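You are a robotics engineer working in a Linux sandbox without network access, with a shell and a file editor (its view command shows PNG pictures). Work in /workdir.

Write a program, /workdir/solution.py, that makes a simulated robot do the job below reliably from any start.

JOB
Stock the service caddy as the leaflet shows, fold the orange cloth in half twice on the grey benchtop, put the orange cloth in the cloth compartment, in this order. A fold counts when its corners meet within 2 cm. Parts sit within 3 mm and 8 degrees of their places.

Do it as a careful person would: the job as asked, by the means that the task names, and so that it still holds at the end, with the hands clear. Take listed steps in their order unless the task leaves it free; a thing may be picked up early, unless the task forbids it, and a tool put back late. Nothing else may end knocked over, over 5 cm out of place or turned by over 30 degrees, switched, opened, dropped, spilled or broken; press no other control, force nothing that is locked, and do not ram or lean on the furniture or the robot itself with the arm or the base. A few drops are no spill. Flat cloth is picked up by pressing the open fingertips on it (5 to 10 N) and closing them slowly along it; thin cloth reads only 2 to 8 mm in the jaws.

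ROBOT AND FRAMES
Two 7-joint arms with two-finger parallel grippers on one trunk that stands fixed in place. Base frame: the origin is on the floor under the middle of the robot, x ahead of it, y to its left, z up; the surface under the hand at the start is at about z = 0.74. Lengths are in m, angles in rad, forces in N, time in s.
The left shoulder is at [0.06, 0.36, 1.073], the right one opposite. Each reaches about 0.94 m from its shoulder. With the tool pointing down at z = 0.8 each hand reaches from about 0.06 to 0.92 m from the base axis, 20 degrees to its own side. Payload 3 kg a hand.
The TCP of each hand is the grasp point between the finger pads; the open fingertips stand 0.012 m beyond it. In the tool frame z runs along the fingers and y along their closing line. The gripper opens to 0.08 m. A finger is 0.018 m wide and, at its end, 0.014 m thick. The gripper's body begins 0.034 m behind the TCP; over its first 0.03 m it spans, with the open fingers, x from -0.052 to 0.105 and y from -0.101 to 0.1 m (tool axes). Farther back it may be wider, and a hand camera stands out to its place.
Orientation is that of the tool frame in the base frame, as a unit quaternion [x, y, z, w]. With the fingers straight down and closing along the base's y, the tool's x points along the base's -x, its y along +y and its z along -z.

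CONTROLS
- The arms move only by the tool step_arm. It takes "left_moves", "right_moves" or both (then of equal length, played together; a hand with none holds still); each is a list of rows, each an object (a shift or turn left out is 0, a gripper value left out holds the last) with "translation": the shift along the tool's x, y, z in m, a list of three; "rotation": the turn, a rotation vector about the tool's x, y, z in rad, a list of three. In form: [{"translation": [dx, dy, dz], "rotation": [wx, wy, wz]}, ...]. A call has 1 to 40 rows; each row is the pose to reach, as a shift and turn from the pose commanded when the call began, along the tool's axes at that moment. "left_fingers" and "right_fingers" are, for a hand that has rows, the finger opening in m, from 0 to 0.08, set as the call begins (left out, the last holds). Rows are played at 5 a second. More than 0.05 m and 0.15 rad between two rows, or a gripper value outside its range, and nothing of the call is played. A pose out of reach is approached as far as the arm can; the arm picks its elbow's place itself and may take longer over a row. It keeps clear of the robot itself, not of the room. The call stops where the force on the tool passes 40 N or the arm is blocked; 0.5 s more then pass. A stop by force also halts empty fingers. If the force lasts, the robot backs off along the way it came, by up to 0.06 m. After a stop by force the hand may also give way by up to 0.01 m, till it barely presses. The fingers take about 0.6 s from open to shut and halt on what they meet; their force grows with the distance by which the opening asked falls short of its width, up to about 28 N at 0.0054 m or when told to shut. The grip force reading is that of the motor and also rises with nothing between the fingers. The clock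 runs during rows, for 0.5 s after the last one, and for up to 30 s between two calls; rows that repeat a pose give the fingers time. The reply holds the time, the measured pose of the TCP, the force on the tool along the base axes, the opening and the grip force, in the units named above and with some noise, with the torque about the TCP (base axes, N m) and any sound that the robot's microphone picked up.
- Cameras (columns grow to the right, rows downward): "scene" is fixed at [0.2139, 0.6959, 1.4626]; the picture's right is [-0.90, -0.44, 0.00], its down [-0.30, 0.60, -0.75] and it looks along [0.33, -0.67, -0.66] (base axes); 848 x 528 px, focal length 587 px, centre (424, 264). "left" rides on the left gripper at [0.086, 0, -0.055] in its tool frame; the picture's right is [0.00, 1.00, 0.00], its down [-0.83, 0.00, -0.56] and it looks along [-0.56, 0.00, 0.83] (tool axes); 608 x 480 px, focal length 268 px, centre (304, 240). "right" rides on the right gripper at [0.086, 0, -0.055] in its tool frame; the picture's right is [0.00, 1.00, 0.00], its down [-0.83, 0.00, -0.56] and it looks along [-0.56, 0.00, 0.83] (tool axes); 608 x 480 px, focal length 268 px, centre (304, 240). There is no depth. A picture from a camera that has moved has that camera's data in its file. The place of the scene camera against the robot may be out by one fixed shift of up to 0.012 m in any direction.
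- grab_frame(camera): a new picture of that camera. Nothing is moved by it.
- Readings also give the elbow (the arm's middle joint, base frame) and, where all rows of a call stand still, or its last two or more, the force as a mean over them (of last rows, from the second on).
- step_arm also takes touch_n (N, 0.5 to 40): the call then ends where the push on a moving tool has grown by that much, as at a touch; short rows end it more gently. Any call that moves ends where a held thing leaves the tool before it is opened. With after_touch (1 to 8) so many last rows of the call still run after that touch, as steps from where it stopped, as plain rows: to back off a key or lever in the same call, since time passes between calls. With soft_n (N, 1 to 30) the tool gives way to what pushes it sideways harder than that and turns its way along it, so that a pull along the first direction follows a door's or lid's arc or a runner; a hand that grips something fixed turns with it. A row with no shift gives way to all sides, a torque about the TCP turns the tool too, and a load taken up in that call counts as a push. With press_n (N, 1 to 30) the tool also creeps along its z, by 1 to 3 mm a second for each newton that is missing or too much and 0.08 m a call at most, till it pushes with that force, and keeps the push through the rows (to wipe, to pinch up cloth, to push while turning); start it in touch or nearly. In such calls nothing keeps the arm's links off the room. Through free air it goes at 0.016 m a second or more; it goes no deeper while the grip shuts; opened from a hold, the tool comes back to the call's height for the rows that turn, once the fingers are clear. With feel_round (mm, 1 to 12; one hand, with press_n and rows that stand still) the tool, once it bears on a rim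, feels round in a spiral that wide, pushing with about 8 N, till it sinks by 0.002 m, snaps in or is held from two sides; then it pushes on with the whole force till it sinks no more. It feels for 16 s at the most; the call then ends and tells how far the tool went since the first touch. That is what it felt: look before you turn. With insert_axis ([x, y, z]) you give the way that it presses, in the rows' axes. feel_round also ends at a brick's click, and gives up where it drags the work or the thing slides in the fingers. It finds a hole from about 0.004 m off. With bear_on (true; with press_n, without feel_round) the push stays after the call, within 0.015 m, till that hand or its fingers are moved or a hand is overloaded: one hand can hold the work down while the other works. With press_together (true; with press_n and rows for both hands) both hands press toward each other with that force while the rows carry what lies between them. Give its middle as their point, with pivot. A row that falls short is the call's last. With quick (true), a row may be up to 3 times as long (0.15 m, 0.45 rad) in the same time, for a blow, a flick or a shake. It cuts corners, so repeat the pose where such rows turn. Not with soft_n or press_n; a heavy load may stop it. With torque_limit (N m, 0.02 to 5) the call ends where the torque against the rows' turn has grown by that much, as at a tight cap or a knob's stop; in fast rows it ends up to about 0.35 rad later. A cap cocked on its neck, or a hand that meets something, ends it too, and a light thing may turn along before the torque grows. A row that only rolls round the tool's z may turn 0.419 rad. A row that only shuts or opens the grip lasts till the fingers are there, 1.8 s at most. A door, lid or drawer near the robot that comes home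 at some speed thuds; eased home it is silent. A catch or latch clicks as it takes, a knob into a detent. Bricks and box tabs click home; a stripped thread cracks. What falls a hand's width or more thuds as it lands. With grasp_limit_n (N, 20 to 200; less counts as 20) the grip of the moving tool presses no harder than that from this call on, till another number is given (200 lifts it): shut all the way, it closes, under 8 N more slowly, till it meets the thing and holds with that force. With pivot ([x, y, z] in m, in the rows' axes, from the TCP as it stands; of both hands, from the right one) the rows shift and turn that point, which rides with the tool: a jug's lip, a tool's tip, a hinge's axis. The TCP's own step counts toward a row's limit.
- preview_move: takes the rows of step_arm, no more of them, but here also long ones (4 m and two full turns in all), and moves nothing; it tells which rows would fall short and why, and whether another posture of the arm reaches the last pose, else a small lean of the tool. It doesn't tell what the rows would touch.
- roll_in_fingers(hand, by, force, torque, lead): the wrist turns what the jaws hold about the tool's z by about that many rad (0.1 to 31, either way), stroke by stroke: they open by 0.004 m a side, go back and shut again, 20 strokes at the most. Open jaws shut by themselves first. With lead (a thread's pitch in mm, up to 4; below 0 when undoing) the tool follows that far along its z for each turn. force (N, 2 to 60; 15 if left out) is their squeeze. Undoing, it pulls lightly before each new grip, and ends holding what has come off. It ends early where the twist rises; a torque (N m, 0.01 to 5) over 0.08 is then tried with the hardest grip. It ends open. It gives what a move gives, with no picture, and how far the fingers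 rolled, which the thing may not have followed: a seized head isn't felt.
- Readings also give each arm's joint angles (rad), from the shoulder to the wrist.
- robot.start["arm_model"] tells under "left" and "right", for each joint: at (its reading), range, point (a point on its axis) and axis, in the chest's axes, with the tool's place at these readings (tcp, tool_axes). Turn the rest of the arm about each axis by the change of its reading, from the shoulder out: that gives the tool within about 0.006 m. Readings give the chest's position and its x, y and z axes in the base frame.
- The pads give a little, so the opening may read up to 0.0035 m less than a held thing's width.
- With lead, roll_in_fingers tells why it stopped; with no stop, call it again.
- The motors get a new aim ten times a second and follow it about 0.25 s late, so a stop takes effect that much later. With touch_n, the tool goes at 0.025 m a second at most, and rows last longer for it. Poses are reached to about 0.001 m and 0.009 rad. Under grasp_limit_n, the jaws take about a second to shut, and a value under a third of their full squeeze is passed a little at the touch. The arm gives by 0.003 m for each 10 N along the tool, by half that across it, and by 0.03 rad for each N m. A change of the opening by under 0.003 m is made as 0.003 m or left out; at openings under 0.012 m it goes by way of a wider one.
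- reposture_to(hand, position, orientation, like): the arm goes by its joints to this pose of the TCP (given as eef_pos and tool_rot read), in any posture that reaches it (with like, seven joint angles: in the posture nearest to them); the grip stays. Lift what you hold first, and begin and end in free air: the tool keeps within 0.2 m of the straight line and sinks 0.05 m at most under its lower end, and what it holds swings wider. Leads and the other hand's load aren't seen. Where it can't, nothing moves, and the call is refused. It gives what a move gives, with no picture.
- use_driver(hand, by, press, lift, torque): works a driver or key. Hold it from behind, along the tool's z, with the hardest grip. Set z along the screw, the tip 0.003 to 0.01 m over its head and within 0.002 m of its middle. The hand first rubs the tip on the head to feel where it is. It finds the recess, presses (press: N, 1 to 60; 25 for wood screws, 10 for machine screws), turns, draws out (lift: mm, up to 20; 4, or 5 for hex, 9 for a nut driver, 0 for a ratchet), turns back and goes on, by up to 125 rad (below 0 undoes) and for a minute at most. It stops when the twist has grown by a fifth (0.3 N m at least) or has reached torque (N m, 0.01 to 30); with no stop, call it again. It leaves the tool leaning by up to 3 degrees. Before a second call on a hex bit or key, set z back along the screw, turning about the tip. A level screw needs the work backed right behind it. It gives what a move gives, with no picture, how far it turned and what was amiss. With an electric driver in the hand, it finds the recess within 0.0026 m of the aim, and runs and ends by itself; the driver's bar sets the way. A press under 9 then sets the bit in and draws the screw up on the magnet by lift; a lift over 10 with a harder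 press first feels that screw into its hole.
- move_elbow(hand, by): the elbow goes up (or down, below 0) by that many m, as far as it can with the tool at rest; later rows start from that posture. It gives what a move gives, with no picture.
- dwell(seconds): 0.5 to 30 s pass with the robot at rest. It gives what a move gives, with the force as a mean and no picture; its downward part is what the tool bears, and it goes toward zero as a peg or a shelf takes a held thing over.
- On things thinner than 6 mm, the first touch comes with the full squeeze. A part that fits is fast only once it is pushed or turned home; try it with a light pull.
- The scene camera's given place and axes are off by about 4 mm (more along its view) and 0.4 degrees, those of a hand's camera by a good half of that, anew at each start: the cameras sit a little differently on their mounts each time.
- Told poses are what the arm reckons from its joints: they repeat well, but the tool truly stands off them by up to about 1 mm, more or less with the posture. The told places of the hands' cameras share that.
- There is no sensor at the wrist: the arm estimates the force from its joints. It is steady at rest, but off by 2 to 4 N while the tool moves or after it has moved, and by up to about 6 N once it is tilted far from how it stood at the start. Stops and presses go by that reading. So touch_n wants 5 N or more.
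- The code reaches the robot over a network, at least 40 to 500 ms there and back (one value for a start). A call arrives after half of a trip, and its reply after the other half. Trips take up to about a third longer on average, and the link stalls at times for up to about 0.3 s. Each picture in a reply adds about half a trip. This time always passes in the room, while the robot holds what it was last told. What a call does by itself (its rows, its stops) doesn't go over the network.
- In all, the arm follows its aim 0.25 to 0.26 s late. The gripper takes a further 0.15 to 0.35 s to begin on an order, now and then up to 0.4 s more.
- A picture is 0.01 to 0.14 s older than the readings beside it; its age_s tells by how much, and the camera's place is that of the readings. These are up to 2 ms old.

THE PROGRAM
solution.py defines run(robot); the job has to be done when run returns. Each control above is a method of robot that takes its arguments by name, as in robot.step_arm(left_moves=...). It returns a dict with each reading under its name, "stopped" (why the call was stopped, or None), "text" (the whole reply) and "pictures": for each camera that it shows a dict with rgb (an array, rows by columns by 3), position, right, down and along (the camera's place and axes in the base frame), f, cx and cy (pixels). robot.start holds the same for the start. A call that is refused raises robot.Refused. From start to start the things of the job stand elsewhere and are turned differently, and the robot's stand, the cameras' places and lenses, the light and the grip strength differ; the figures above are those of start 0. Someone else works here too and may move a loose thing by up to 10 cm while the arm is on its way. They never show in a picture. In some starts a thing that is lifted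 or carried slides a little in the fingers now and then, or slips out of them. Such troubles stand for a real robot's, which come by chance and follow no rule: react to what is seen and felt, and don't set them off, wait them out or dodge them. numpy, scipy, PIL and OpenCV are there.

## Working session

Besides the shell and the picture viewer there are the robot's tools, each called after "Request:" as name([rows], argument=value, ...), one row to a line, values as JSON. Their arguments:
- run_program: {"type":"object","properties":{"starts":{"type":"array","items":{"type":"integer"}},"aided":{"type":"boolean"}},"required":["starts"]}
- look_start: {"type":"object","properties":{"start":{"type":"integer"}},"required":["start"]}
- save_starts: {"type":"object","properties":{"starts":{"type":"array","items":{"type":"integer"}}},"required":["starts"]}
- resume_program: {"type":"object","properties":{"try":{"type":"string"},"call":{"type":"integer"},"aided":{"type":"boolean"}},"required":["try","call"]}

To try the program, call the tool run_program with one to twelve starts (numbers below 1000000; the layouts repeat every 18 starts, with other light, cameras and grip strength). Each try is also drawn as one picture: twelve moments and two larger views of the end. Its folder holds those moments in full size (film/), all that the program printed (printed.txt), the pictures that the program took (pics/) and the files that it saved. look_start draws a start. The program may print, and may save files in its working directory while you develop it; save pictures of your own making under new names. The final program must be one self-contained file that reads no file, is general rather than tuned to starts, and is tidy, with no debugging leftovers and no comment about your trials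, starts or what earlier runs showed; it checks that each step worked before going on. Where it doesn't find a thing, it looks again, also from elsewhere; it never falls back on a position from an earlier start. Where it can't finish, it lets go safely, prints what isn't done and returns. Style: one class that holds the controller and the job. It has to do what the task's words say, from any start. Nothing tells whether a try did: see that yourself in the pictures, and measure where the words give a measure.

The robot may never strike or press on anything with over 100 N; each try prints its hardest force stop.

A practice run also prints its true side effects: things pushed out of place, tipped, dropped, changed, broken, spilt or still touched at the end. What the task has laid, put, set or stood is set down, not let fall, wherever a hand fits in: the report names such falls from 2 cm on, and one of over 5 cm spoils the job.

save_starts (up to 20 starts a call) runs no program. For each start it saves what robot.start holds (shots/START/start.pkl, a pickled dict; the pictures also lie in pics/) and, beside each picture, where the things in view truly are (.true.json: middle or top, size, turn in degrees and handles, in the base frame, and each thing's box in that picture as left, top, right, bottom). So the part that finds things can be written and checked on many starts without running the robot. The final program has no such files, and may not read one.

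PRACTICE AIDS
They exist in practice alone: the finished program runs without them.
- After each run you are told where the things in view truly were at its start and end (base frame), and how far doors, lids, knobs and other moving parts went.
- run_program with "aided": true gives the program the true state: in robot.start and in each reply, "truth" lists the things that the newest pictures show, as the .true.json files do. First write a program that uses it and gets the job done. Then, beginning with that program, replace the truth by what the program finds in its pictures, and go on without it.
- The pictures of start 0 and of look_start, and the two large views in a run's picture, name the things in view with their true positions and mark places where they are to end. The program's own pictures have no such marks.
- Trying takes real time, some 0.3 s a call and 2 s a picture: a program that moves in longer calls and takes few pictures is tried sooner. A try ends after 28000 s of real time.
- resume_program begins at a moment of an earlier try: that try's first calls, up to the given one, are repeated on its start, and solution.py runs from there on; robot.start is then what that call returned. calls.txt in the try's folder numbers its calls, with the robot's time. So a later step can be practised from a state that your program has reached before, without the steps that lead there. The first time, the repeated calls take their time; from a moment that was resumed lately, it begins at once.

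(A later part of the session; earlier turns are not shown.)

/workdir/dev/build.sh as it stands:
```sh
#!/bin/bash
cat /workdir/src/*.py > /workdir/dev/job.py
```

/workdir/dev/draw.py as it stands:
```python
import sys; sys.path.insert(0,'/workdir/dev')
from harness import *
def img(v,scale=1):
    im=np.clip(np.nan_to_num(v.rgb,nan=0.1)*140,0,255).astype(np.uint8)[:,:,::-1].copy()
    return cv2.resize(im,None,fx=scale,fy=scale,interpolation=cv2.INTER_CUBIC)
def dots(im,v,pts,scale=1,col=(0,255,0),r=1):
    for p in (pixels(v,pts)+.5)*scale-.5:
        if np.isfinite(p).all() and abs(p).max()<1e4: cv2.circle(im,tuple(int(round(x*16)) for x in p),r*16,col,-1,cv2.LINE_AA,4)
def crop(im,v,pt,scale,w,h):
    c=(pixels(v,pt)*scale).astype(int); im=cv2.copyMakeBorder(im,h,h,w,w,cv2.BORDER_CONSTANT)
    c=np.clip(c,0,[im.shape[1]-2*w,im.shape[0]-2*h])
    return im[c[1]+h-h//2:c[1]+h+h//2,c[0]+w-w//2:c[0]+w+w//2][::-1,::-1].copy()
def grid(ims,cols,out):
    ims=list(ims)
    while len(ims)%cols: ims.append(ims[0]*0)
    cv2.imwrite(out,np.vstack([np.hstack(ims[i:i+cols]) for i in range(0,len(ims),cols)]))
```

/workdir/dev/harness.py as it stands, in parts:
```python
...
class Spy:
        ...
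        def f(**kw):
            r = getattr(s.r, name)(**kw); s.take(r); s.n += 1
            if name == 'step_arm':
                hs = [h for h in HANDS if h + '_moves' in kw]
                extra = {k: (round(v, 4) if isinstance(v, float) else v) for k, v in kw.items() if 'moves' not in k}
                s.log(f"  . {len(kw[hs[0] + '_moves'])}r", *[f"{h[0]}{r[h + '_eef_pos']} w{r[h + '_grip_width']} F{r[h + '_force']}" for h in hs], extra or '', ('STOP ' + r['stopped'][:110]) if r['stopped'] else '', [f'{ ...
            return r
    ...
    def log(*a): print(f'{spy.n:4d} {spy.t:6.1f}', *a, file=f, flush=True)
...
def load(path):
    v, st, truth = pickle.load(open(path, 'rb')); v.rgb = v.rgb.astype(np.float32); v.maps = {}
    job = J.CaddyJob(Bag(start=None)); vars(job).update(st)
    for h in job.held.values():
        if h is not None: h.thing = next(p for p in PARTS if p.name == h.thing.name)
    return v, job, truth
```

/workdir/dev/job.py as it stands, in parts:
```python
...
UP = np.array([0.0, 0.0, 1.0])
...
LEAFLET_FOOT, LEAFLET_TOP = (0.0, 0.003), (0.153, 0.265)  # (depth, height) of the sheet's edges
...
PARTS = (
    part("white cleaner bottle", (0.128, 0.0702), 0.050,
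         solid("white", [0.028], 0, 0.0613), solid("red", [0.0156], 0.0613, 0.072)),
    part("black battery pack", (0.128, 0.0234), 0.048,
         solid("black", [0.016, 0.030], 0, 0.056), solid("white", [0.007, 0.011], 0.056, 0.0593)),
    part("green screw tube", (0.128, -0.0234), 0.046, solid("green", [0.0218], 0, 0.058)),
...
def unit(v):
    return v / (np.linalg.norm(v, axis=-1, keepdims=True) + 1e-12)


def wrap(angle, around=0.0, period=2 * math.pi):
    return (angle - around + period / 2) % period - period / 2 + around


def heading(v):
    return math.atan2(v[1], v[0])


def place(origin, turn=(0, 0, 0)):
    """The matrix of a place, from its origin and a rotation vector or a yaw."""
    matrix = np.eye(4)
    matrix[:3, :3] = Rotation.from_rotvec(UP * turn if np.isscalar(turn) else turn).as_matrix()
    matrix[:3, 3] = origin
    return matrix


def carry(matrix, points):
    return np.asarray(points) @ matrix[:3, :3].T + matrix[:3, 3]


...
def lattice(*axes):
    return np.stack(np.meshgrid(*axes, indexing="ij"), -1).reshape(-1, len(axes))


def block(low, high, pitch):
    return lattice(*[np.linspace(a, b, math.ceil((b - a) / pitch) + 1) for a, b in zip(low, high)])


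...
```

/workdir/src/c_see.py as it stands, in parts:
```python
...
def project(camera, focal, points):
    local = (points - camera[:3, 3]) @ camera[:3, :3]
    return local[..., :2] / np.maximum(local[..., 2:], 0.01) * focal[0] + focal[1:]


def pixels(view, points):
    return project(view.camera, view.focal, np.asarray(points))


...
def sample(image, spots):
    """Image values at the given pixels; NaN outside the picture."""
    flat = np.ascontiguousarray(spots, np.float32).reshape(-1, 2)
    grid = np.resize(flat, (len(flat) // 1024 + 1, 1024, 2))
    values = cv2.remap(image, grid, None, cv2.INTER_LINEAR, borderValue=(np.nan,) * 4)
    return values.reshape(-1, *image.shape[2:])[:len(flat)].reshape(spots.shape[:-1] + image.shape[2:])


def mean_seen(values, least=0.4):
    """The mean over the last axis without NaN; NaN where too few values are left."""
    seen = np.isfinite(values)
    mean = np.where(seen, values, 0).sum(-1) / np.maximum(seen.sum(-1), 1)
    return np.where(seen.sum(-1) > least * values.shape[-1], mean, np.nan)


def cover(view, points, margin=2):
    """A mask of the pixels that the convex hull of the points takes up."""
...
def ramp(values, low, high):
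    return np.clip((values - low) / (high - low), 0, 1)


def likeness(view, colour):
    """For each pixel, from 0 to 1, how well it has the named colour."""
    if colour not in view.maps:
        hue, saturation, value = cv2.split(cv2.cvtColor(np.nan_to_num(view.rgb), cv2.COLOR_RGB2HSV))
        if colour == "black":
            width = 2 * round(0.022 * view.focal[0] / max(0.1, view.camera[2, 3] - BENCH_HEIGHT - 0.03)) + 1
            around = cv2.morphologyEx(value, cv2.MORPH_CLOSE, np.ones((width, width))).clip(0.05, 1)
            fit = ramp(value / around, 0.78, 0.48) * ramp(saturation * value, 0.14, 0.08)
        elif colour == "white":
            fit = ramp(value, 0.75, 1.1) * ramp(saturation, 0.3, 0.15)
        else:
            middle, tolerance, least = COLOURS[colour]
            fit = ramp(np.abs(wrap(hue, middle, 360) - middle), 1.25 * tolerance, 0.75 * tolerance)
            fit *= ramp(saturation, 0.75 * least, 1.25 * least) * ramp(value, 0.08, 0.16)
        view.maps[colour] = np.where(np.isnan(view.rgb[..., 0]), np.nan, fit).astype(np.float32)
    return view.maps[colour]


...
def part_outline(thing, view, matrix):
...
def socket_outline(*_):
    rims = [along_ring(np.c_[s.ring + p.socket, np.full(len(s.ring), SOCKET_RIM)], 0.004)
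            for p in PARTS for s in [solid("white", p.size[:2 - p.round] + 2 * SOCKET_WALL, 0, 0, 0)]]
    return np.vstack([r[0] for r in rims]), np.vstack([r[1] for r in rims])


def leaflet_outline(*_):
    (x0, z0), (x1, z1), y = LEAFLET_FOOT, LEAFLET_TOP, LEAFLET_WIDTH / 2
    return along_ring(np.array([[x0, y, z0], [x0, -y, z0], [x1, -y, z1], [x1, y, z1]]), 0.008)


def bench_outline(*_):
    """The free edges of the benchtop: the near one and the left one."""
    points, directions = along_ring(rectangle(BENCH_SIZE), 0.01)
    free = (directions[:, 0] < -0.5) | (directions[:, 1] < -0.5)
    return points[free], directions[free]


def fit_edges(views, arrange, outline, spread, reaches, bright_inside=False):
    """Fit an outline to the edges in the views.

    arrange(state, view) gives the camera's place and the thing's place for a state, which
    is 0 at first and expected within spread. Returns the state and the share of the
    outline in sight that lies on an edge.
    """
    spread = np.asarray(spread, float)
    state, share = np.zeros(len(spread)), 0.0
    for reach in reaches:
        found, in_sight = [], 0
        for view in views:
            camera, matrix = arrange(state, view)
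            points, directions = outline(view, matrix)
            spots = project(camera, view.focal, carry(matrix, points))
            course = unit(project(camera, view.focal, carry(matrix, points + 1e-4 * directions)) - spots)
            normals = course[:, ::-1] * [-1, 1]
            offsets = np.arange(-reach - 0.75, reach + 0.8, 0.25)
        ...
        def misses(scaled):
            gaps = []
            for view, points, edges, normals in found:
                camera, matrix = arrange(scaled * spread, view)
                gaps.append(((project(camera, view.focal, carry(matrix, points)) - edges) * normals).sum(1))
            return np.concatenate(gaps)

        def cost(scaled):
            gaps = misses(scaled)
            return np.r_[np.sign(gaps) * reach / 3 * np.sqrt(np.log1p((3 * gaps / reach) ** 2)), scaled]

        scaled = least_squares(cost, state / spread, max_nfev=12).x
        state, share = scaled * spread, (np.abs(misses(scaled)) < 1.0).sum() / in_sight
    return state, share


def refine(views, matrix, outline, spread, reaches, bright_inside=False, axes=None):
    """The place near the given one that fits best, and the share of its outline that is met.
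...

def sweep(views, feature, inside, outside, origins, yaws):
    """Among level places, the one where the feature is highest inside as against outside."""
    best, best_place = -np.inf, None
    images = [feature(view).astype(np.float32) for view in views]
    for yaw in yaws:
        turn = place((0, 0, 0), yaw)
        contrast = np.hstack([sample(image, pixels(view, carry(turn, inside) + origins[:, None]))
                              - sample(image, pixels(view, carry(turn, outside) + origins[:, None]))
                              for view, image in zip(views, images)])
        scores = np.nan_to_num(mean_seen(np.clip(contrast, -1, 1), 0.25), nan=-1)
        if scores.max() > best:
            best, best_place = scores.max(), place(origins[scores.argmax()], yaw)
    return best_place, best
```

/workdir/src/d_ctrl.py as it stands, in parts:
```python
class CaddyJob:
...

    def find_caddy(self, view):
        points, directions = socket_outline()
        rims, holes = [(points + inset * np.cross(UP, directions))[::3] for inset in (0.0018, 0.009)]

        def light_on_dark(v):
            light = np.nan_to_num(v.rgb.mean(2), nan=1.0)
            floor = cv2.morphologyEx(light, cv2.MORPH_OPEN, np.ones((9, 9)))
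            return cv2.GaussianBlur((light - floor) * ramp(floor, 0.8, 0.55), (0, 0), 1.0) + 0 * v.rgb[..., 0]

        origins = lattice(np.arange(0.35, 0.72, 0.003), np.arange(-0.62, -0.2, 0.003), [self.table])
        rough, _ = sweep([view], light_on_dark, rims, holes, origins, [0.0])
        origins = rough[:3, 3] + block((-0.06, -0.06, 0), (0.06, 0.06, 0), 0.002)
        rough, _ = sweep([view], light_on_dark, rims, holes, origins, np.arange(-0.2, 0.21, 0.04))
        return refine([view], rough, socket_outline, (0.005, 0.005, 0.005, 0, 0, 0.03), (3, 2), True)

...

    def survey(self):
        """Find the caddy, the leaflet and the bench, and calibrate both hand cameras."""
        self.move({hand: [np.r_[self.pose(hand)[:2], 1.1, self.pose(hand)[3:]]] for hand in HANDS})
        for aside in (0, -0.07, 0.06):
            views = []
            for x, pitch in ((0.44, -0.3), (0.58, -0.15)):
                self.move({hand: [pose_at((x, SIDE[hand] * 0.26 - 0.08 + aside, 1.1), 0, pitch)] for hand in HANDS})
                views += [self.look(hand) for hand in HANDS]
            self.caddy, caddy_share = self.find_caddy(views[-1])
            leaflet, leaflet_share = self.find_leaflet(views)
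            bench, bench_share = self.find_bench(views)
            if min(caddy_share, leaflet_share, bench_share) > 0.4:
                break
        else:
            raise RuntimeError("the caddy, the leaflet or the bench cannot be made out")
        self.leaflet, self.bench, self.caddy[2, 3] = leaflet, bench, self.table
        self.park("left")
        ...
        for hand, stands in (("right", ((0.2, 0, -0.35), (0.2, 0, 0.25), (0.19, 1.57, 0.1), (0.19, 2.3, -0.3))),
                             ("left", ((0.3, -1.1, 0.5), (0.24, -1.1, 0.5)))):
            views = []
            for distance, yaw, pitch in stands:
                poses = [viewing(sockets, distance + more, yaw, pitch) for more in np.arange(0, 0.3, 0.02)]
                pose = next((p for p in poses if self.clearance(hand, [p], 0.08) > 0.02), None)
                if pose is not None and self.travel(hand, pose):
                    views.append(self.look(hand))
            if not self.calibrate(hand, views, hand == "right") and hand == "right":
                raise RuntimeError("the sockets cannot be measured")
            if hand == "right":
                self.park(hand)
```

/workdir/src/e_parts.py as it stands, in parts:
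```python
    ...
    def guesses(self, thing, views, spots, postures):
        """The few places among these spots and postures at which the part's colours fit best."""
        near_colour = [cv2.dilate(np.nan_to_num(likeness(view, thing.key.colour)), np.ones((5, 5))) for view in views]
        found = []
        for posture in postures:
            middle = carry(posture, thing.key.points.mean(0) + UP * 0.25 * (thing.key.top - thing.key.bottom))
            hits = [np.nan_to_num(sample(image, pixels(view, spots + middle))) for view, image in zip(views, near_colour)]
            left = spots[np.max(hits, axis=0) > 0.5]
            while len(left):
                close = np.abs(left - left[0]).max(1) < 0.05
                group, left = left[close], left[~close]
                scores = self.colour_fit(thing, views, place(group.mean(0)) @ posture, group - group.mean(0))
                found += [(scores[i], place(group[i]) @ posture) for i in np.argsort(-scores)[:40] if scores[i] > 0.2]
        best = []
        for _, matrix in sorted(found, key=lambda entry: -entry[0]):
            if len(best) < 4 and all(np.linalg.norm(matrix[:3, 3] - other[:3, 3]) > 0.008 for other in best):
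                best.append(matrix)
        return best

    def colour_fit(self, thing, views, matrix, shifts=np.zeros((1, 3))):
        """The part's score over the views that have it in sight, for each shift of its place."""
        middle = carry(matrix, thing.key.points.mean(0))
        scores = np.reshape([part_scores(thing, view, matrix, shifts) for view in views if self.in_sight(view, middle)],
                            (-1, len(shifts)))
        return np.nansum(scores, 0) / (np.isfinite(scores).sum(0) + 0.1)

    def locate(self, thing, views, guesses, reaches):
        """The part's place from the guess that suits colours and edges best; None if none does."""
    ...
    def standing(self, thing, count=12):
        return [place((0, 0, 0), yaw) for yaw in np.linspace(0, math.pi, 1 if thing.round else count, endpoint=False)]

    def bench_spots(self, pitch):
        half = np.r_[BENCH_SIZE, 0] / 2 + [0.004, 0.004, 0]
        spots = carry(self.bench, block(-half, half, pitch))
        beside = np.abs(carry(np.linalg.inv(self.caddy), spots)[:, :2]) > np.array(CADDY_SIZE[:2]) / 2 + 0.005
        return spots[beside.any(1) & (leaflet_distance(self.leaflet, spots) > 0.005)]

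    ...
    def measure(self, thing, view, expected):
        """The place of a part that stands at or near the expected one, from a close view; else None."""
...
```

View /tmp/a.png

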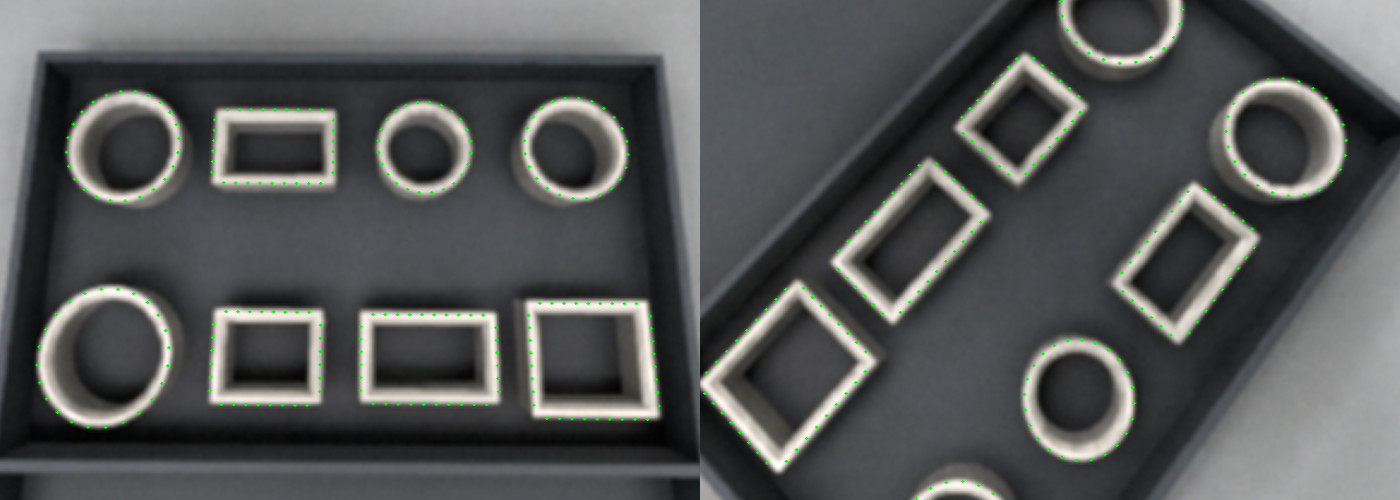

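```bash
cd /workdir; python - <<'E'
s=open('src/c_see.py').read()
s=s.replace("def fit_edges(views, arrange, outline, spread, reaches, bright_inside=False):","def fit_edges(views, arrange, outline, spread, reaches, bright_inside=False, start=0.0):")
s=s.replace("""    is 0 at first and expected within spread. Returns the state and the share of the
    outline in sight that lies on an edge.
    \"\"\"
    spread = np.asarray(spread, float)
    state, share = np.zeros(len(spread)), 0.0
""","""    is expected within spread of 0. Blur may swell the whole outline a little. Returns the
    state and the share of the outline in sight that lies on an edge.
    \"\"\"
    state, swell, share = np.zeros(len(spread)) + start, 0.0, 0.0
""")
s=s.replace("""                camera, matrix = arrange(scaled * spread, view)
                gaps.append(((project(camera, view.focal, carry(matrix, points)) - edges) * normals).sum(1))
            return np.concatenate(gaps)
""","""                camera, matrix = arrange(scaled[1:] * spread, view)
                gaps.append(((project(camera, view.focal, carry(matrix, points)) - edges) * normals).sum(1))
            return np.concatenate(gaps) + 0.15 * scaled[0]
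""")
s=s.replace("""        scaled = least_squares(cost, state / spread, max_nfev=12).x
        state, share = scaled * spread, (np.abs(misses(scaled)) < 1.0).sum() / in_sight
""","""        scaled = least_squares(cost, np.r_[swell, state / spread], max_nfev=12).x
        state, swell, share = scaled[1:] * spread, scaled[0], (np.abs(misses(scaled)) < 1.0).sum() / in_sight
""")
s=s.replace("""            fit = ramp(value / around, 0.78, 0.48) * ramp(saturation * value, 0.14, 0.08)
""","""            darkest = cv2.erode(np.nan_to_num(view.rgb.max(2), nan=1), np.ones((width // 2, width // 2))) + 0.02
            fit = ramp(value / around, 0.78, 0.48) * ramp(value / darkest, 2.6, 1.6) * ramp(saturation * value, 0.14, 0.08)
""")
a=s.index("def sweep(")
s=s[:a]+'''def distinct(scored, count, apart):
    """The best few of (score, place) pairs that lie apart from each other."""
    best = []
    for _, matrix in sorted(scored, key=lambda pair: -pair[0]):
        if len(best) < count and all(np.linalg.norm(matrix[:3, 3] - other[:3, 3]) > apart for other in best):
            best.append(matrix)
    return best


def sweep(views, feature, inside, outside, origins, yaws, count=1):
    """Among level places, those where the feature is highest inside as against outside."""
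    scored = []
    images = [feature(view).astype(np.float32) for view in views]
    for yaw in yaws:
        turn = place((0, 0, 0), yaw)
        contrast = np.hstack([sample(image, pixels(view, carry(turn, inside) + origins[:, None]))
                              - sample(image, pixels(view, carry(turn, outside) + origins[:, None]))
                              for view, image in zip(views, images)])
        scores = np.nan_to_num(mean_seen(np.clip(contrast, -1, 1), 0.25), nan=-1)
        scored += [(scores[i], place(origins[i], yaw)) for i in np.argsort(-scores)[:20 * count]]
    return distinct(scored, count, 0.025)
'''
open('src/c_see.py','w').write(s)

s=open('src/e_parts.py').read()
a=s.index("        best = []\n        for _, matrix in sorted(found"); b=s.index("    def colour_fit")
s=s[:a]+"        return distinct(found, 4, 0.008)\n\n"+s[b:]
open('src/e_parts.py','w').write(s)

s=open('src/d_ctrl.py').read()
a=s.index("    def find_caddy("); b=s.index("    def survey(")
s=s[:a]+'''    def find_caddy(self, view, around, span, turn):
        """The caddy's place within a span and turn of the given one, and the share of its rims met."""
        points, directions = socket_outline()
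        rims, holes = [(points + inset * np.cross(UP, directions))[::3] for inset in (0.0018, 0.009)]

        def light_on_dark(v):
            light = np.nan_to_num(v.rgb.mean(2), nan=1.0)
            floor = cv2.morphologyEx(light, cv2.MORPH_OPEN, np.ones((11, 11)))
            return cv2.GaussianBlur((light - floor) * ramp(floor, 0.8, 0.55), (0, 0), 1.0) + 0 * v.rgb[..., 0]

        origins = around[:3, 3] + block((-span, -span, 0), (span, span, 0), 0.003)
        yaws = heading(around[:2, 0]) + np.linspace(-turn, turn, 2 * round(turn / 0.05) + 1)
        rough, = sweep([view], light_on_dark, rims, holes, origins, yaws)
        return refine([view], rough, socket_outline, (0.005, 0.005, 0.005, 0, 0, 0.03), (4, 3, 2), True)

    def find_leaflet(self, views):
        points, directions = leaflet_outline()
        normal = unit(np.array([-LEAFLET_TOP[1], 0, LEAFLET_TOP[0]]))
        inward = np.cross(normal, directions)[::2]

        def warmth(v):
            paper = 6 * np.log((v.rgb[..., 0] + 0.1) / (v.rgb[..., 2] + 0.1))
            return cv2.GaussianBlur(np.clip(paper, -0.3, 0.7) + 0.5 * v.rgb[..., 1].clip(0, 1.3), (0, 0), 1.5)

        origins = lattice(np.arange(0.48, 0.9, 0.006), np.arange(-0.32, 0.15, 0.006), [self.table])
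        guesses = sweep(views, warmth, points[::2] + 0.007 * inward, points[::2] - 0.007 * inward, origins,
                        np.arange(-0.12, 0.13, 0.03), 4)
        return max((refine(views, guess, leaflet_outline, (0.01, 0.01, 0, 0, 0, 0.03), (9, 5, 3, 2), True)
                    for guess in guesses), key=lambda fit: fit[1])

    def find_bench(self, views):
        points, directions = bench_outline()
        inward = np.cross(UP, directions)
        expected = np.r_[carry(self.caddy, [0.0875, 0.278, 0])[:2], self.table]

        def coolness(v):
            return 4 * np.log((v.rgb[..., 2] + 0.1) / (v.rgb[..., 0] + 0.1)) + v.rgb[..., 1]

        origins = expected + block((-0.1, -0.1, 0), (0.1, 0.1, 0), 0.004)
        rough, = sweep(views, coolness, points + 0.004 * inward, points - 0.004 * inward, origins,
                       [heading(self.caddy[:2, 0])])
        return refine(views, rough, bench_outline, (0.005, 0.005, 0, 0, 0, 0.01), (4, 2), True)

    def calibrate(self, hand, views, with_caddy):
        """Find how the camera sits on its mount, and with it the caddy, from views of the sockets."""
        mount, caddy, points = self.mount[hand], self.caddy, socket_outline()[0][::6]
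        spread = np.r_[0.002, 0.002, 0.003, [0.002] * 3, np.array([0.005, 0.005, 0.001, 0.02]) * (with_caddy or 1e-3)]
        seen = [pixels(view, carry(self.find_caddy(view, caddy, 0.024, 0)[0], points)) for view in views]

        def arrange(state, view):
            return (view.told @ mount @ place(state[:3], state[3:6]),
                    place(state[6:9]) @ caddy @ place((0, 0, 0), state[9]))

        def misses(scaled):
            setups = [arrange(scaled * spread, view) for view in views]
            return np.r_[np.ravel([project(camera, view.focal, carry(matrix, points)) - spots
                                   for (camera, matrix), view, spots in zip(setups, views, seen)]), scaled]

        start = least_squares(misses, np.zeros(len(spread)), loss="soft_l1").x * spread
        state, share = fit_edges(views, arrange, socket_outline, spread, (4, 3, 2, 2), True, start)
        if share > 0.55:
            self.mount[hand] = mount @ place(state[:3], state[3:6])
            self.caddy = arrange(state, views[0])[1]
            self.table = self.bench[2, 3] = self.leaflet[2, 3] = self.caddy[2, 3]
        return share

'''+s[b:]
s=s.replace("for x, pitch in ((0.44, -0.3), (0.58, -0.15)):","for x, pitch in ((0.44, -0.3), (0.5, 0.4), (0.58, -0.15)):")
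s=s.replace("self.caddy, caddy_share = self.find_caddy(views[-1])","self.caddy, caddy_share = self.find_caddy(views[-1], place((0.53, -0.42, self.table)), 0.2, 0.15)")
s=s.replace('''if not self.calibrate(hand, views, hand == "right") and hand == "right":''','''if self.calibrate(hand, views, hand == "right") <= 0.55 and hand == "right":''')
open('src/d_ctrl.py','w').write(s)
E
dev/build.sh; cat > dev/ev.py <<'E'
"""offline evaluation on saved runs: ev.py what glob"""
import glob,re
from draw import *
what=sys.argv[1]
for run in sorted(sum([glob.glob('runs/'+g) for g in sys.argv[2:]],[])):
    if not os.path.exists(run+'/log.txt'): continue
    L=[l.split() for l in open(run+'/log.txt')]; L=[l for l in L if len(l)>3 and l[0].isdigit()]
    ns=sorted(int(f[:4]) for f in os.listdir(run+'/views'))
    def last(n,k): return [load(f'{run}/views/{m:04d}.pkl') for m in [m for m in ns if m<=n][-k:]]
    s=int(run.split('start')[1])%18; T0={t['name']:t for t in pickle.load(open(f'shots/{s}/start.pkl','rb')).get('truth',[])}
    out=[]
    for l in L:
        n=int(l[0]); t=time.time()
        if what=='survey' and l[2]=='find_leaflet':
            D=last(n,' '.join(l).count('view')); views=[d[0] for d in D]; job,truth=D[-1][1:]; truth={**T0,**truth}
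            job.caddy,cs=job.find_caddy(views[-1],place((.53,-.42,.74)),.2,.15); M,sh=job.find_leaflet(views); B,bs=job.find_bench(views)
            Tl=truth.get('service caddy leaflet'); Tc=truth.get('service caddy')
            out.append(f"caddy {1000*(job.caddy[:2,3]-Tc['centre'][:2]).round(3) if Tc else job.caddy[:2,3]} {cs:.2f} leaf {1000*(carry(M,[.095,0,0])[:2]-Tl['centre'][:2]).round(3) if Tl else M[:2,3]} {sh:.2f} bench {B[:2,3].round(3)} {bs:.2f} {time.time()-t:.1f}s"); break
        if what=='calib' and l[2]=='calibrate':
            D=last(n,' '.join(l).count('view')); views=[d[0] for d in D]; job,truth=D[-1][1:]
            sh=job.calibrate(l[3],views,l[3]=='right'); out.append(f"{l[3]} {sh:.2f} {(1000*job.mount[l[3]][:3,3]).round(1)} {job.caddy[:3,3]}")
        if what=='measure' and l[2]=='measure':
            v,job,truth=last(n,1)[0]; th=next(p for p in PARTS if p.name.startswith(l[3]))
            if os.environ.get('P') not in (None,l[3]) or th.name not in truth: continue
            m=job.measure(th,v,job.places[th.name]); T=truth[th.name]
            out.append(f"{l[3][:3]}{n} "+('NONE' if m is None else f"{(1000*(m[:2,3]-T['centre'][:2])).round(1)}"+('' if th.round else f"{wrap(np.degrees(heading(m[:2, 0])) + 90 - T['yaw'], 0, 180):.0f}")+f" {job.colour_fit(th,[v],m)[0]:.2f}"))
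        if what=='scan' and l[2]=='scan':
            D=last(n,3); views=[d[0] for d in D]; job,truth=D[-1][1:]; truth={**T0,**truth}; spots=job.bench_spots(.003)
            for th in PARTS:
                if os.environ.get('P') not in (None,th.name.split()[0]): continue
                m=job.locate(th,views,job.guesses(th,views,spots,job.standing(th,6)),(2,1.5))
                out.append(th.name[:3]+' '+('NONE' if m is None else f"{1000*np.linalg.norm(m[:2,3]-truth[th.name]['centre'][:2]):.0f} {job.colour_fit(th,views,m)[0]:.2f}"))
            break
    print(run[5:],'; '.join(out))
E
python dev/ev.py survey '009*'; python dev/ev.py calib '009*'; P=black python dev/ev.py measure '00[89]*';  python dev/ev.py scan '009*' '006_start17'
```

```text
009_start0 caddy [-2.  1.] 0.99 leaf [-3. -3.] 0.52 bench [ 0.64  -0.081] 0.80 2.3s
009_start12 caddy [-2.  1.] 1.00 leaf [ 1. -1.] 0.82 bench [ 0.539 -0.224] 0.75 2.4s
009_start16 caddy [2. 3.] 1.00 leaf [4. 3.] 0.85 bench [ 0.694 -0.071] 0.78 2.3s
009_start4 caddy [ 0. -3.] 1.00 leaf [ 2. -2.] 0.81 bench [ 0.541 -0.124] 0.83 2.3s
009_start5 caddy [2. 4.] 1.00 leaf [-1.  3.] 0.59 bench [ 0.541 -0.121] 0.68 2.2s
009_start9 caddy [-6. -1.] 1.00 leaf [-2. -2.] 0.93 bench [ 0.637 -0.126] 0.69 2.2s
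009_start0 right 0.99 [-0.7 -1.1  5. ] [ 0.5551 -0.3542  0.7405]; left 1.00 [ 0.9  3.1 -5.2] [ 0.5551 -0.3541  0.7407]
009_start12 right 1.00 [-0.8 -0.5  3.2] [ 0.4548 -0.5032  0.7404]; left 1.00 [ 1.2 -0.6 -1.4] [ 0.4547 -0.503   0.7408]
009_start16 right 1.00 [-2.1 -2.7 -0.3] [ 0.605  -0.3541  0.7401]; left 1.00 [-4.9  0.  -3.3] [ 0.605  -0.3539  0.7403]
009_start4 right 1.00 [ 2.5 -0.5 -0.3] [ 0.4555 -0.4029  0.7407]; left 1.00 [-1.   0.2  0.1] [ 0.4555 -0.4029  0.7409]
009_start5 right 1.00 [-1.5 -1.7 -1. ] [ 0.4553 -0.4023  0.7406]; left 1.00 [-1.3  2.5  1.3] [ 0.4552 -0.4022  0.7411]
009_start9 right 0.98 [0.9 2.6 3.6] [ 0.5541 -0.4023  0.7405]
008_start0 bla53 [0.9 2.3]-0 0.77; bla65 NONE
008_start12 bla42 [ 0.1 -0.7]1 0.86
008_start5 
008_start9 
009_start0 bla53 [ 1.2 -0.4]-0 0.75
009_start12 bla42 [-0.4 -0.5]2 0.81; bla52 [ 0.1 -0.8]-0 0.76; bla62 [-0.7 -0.7]2 0.73
009_start16 bla53 [-1.8 -0.9]3 0.63; bla63 [ 0.4 -0.8]5 0.67; bla73 [-0.5 -2.2]-0 0.62; bla83 [-0.2 -2. ]-1 0.70
009_start4 bla44 [ 0.5 -0.2]1 0.65; bla56 [ 0.2 -0.3]-0 0.76
009_start5 bla43 [-0.  0.]-0 0.60; bla55 [0.4 0.5]-0 0.72
009_start9 
006_start17 whi 3 0.96; bla 3 0.81; gre 3 0.91; bro 2 0.85; yel 2 0.81; pur 2 0.91; blu 3 0.81; red 3 0.90
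009_start0 whi 2 0.95; bla 2 0.62; gre 3 0.92; bro 3 0.73; yel 2 0.90; pur 3 0.79; blu 3 0.82; red 1 0.87
009_start12 whi 1 0.87; bla 2 0.55; gre 1 0.80; bro 1 0.63; yel 6 0.64; pur 1 0.78; blu 3 0.65; red 3 0.80
009_start16 whi 3 0.93; bla 2 0.73; gre 2 0.86; bro 3 0.73; yel 1 0.79; pur 2 0.83; blu 3 0.81; red 3 0.90
009_start4 whi 3 0.92; bla 1 0.67; gre 2 0.68; bro 2 0.79; yel 2 0.76; pur 2 0.78; blu 3 0.77; red 3 0.76
009_start5 whi 2 0.94; bla 1 0.64; gre 2 0.90; bro 3 0.57; yel 2 0.82; pur 1 0.93; blu 1 0.78; red 2 0.83
009_start9 
```

```bash
cd /workdir; cat > dev/t6.py <<'E'
import glob
from draw import *
# unwrap side surfaces of each part from the view that shows most label
best={}
for p in sorted(glob.glob('runs/009_start[045]/views/*.pkl')+glob.glob('runs/009_start16/views/*.pkl'))[::1]:
    v,job,truth=load(p)
    for th in PARTS:
        M=job.places.get(th.name)
        if M is None or th.name in job.stocked: continue
        c=carry(M,UP*th.height/2); d=np.linalg.norm(v.camera[:3,3]-c)
        px=pixels(v,c)
        if d>.22 or not (40<px[0]<570 and 40<px[1]<380): continue
        m=cover(v,carry(M,th.points),0)
        if np.isnan(v.rgb[m]).mean()>.1: continue
        hsv=cv2.cvtColor(np.nan_to_num(v.rgb),cv2.COLOR_RGB2HSV)
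        lab=((hsv[...,1]<.2)&(hsv[...,2]>.45)&m).sum() if th is not PARTS[0] else ((hsv[...,2]<.3)&m).sum()
        best.setdefault(th.name,[]).append((lab,p,M))
ims=[]
for k in range(2):
  for th in PARTS:
    L=sorted(best[th.name],key=lambda e:-e[0]); lab,p,M=L[k*2]; v=load(p)[0]
    c=carry(M,UP*th.height/2); s=.2*np.linalg.norm(v.camera[:3,3]-c)/.07*6/2
    s=float(np.clip(s*2.2,2,4)); v.rgb*=1.3
    ims.append(crop(img(v,s),v,c,s,190,300))
grid(ims,8,'/tmp/a.png')
E
python dev/t6.py
```

```text
(no output)
```

View /tmp/a.png

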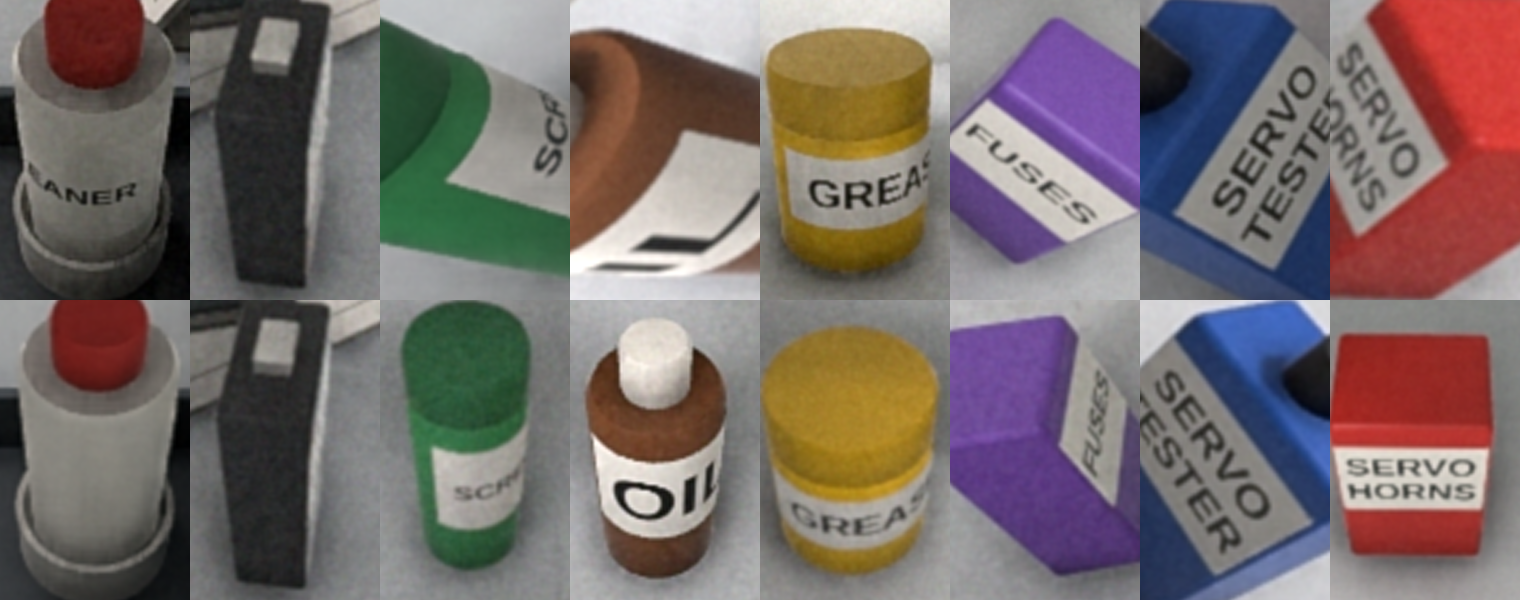

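```bash
cd /workdir; cat > dev/t6.py <<'E'
import glob
from draw import *
acc={}
def surf(th):
    s=th.solids[0]; zs=np.arange(s.top-.00025,0,-.0005)
    if s.round:
        a=np.linspace(0,2*np.pi,160,endpoint=False); n=np.c_[np.cos(a),np.sin(a)]; xy=n*s.size[0]/2
    else:
        u=np.linspace(-1,1,40); hx,hy=s.size/2; o=np.ones(40)
        xy=np.vstack([np.c_[o*hx,u*hy],np.c_[-u*hx,o*hy],np.c_[-o*hx,-u*hy],np.c_[u*hx,-o*hy]]); n=np.repeat([[1,0],[0,1],[-1,0],[0,-1]],40,0)
    P=np.concatenate([np.broadcast_to(xy,(len(zs),160,2)),np.broadcast_to(zs[:,None,None],(len(zs),160,1))],2)
    return P,np.c_[n,np.zeros(160)]
for p in sorted(glob.glob('runs/009_start[045]/views/*.pkl')+glob.glob('runs/009_start16/views/*.pkl')):
    v,job,truth=load(p)
    for th in PARTS:
        M=job.places.get(th.name); T=truth.get(th.name)
        if M is None or T is None or th.name in job.stocked or T['tilt']>2: continue
        c=carry(M,UP*th.height/2); d=np.linalg.norm(v.camera[:3,3]-c)
        if d>.24 or np.linalg.norm(c-T['centre'])>.005: continue
        M,sh=refine([v],place(M[:3,3],np.radians(T['yaw']-90)),lambda v,m:part_outline(th,v,m),(.002,.002,0,0,0,0),(4,2,1.5))
        if sh<.7: continue
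        P,N=surf(th); W=carry(M,P); col=sample(v.rgb,pixels(v,W))
        w=np.clip((unit(v.camera[:3,3]-W)*(N@M[:3,:3].T)).sum(-1)-.3,0,1)**2/d**4*np.isfinite(col[...,0])
        a=acc.setdefault(th.name,[0,0]); a[0]=a[0]+np.nan_to_num(col)*w[...,None]; a[1]=a[1]+w
ims=[]
for th in PARTS:
    a=acc[th.name]; im=a[0]/(a[1][...,None]+1e-9); im=np.clip(im*190,0,255).astype(np.uint8)[...,::-1]
    im=cv2.resize(im,None,fx=2,fy=2,interpolation=cv2.INTER_CUBIC); im=cv2.copyMakeBorder(im,260-len(im),0,24,0,cv2.BORDER_CONSTANT)
    for z in range(0,61,10): cv2.putText(im,str(z),(0,260-z*4),0,.35,(0,255,255)); cv2.line(im,(16,259-z*4),(23,259-z*4),(0,255,255))
    ims.append(im)
grid(ims,4,'/tmp/a.png')
E
python dev/t6.py
```

```text
(no output)
```

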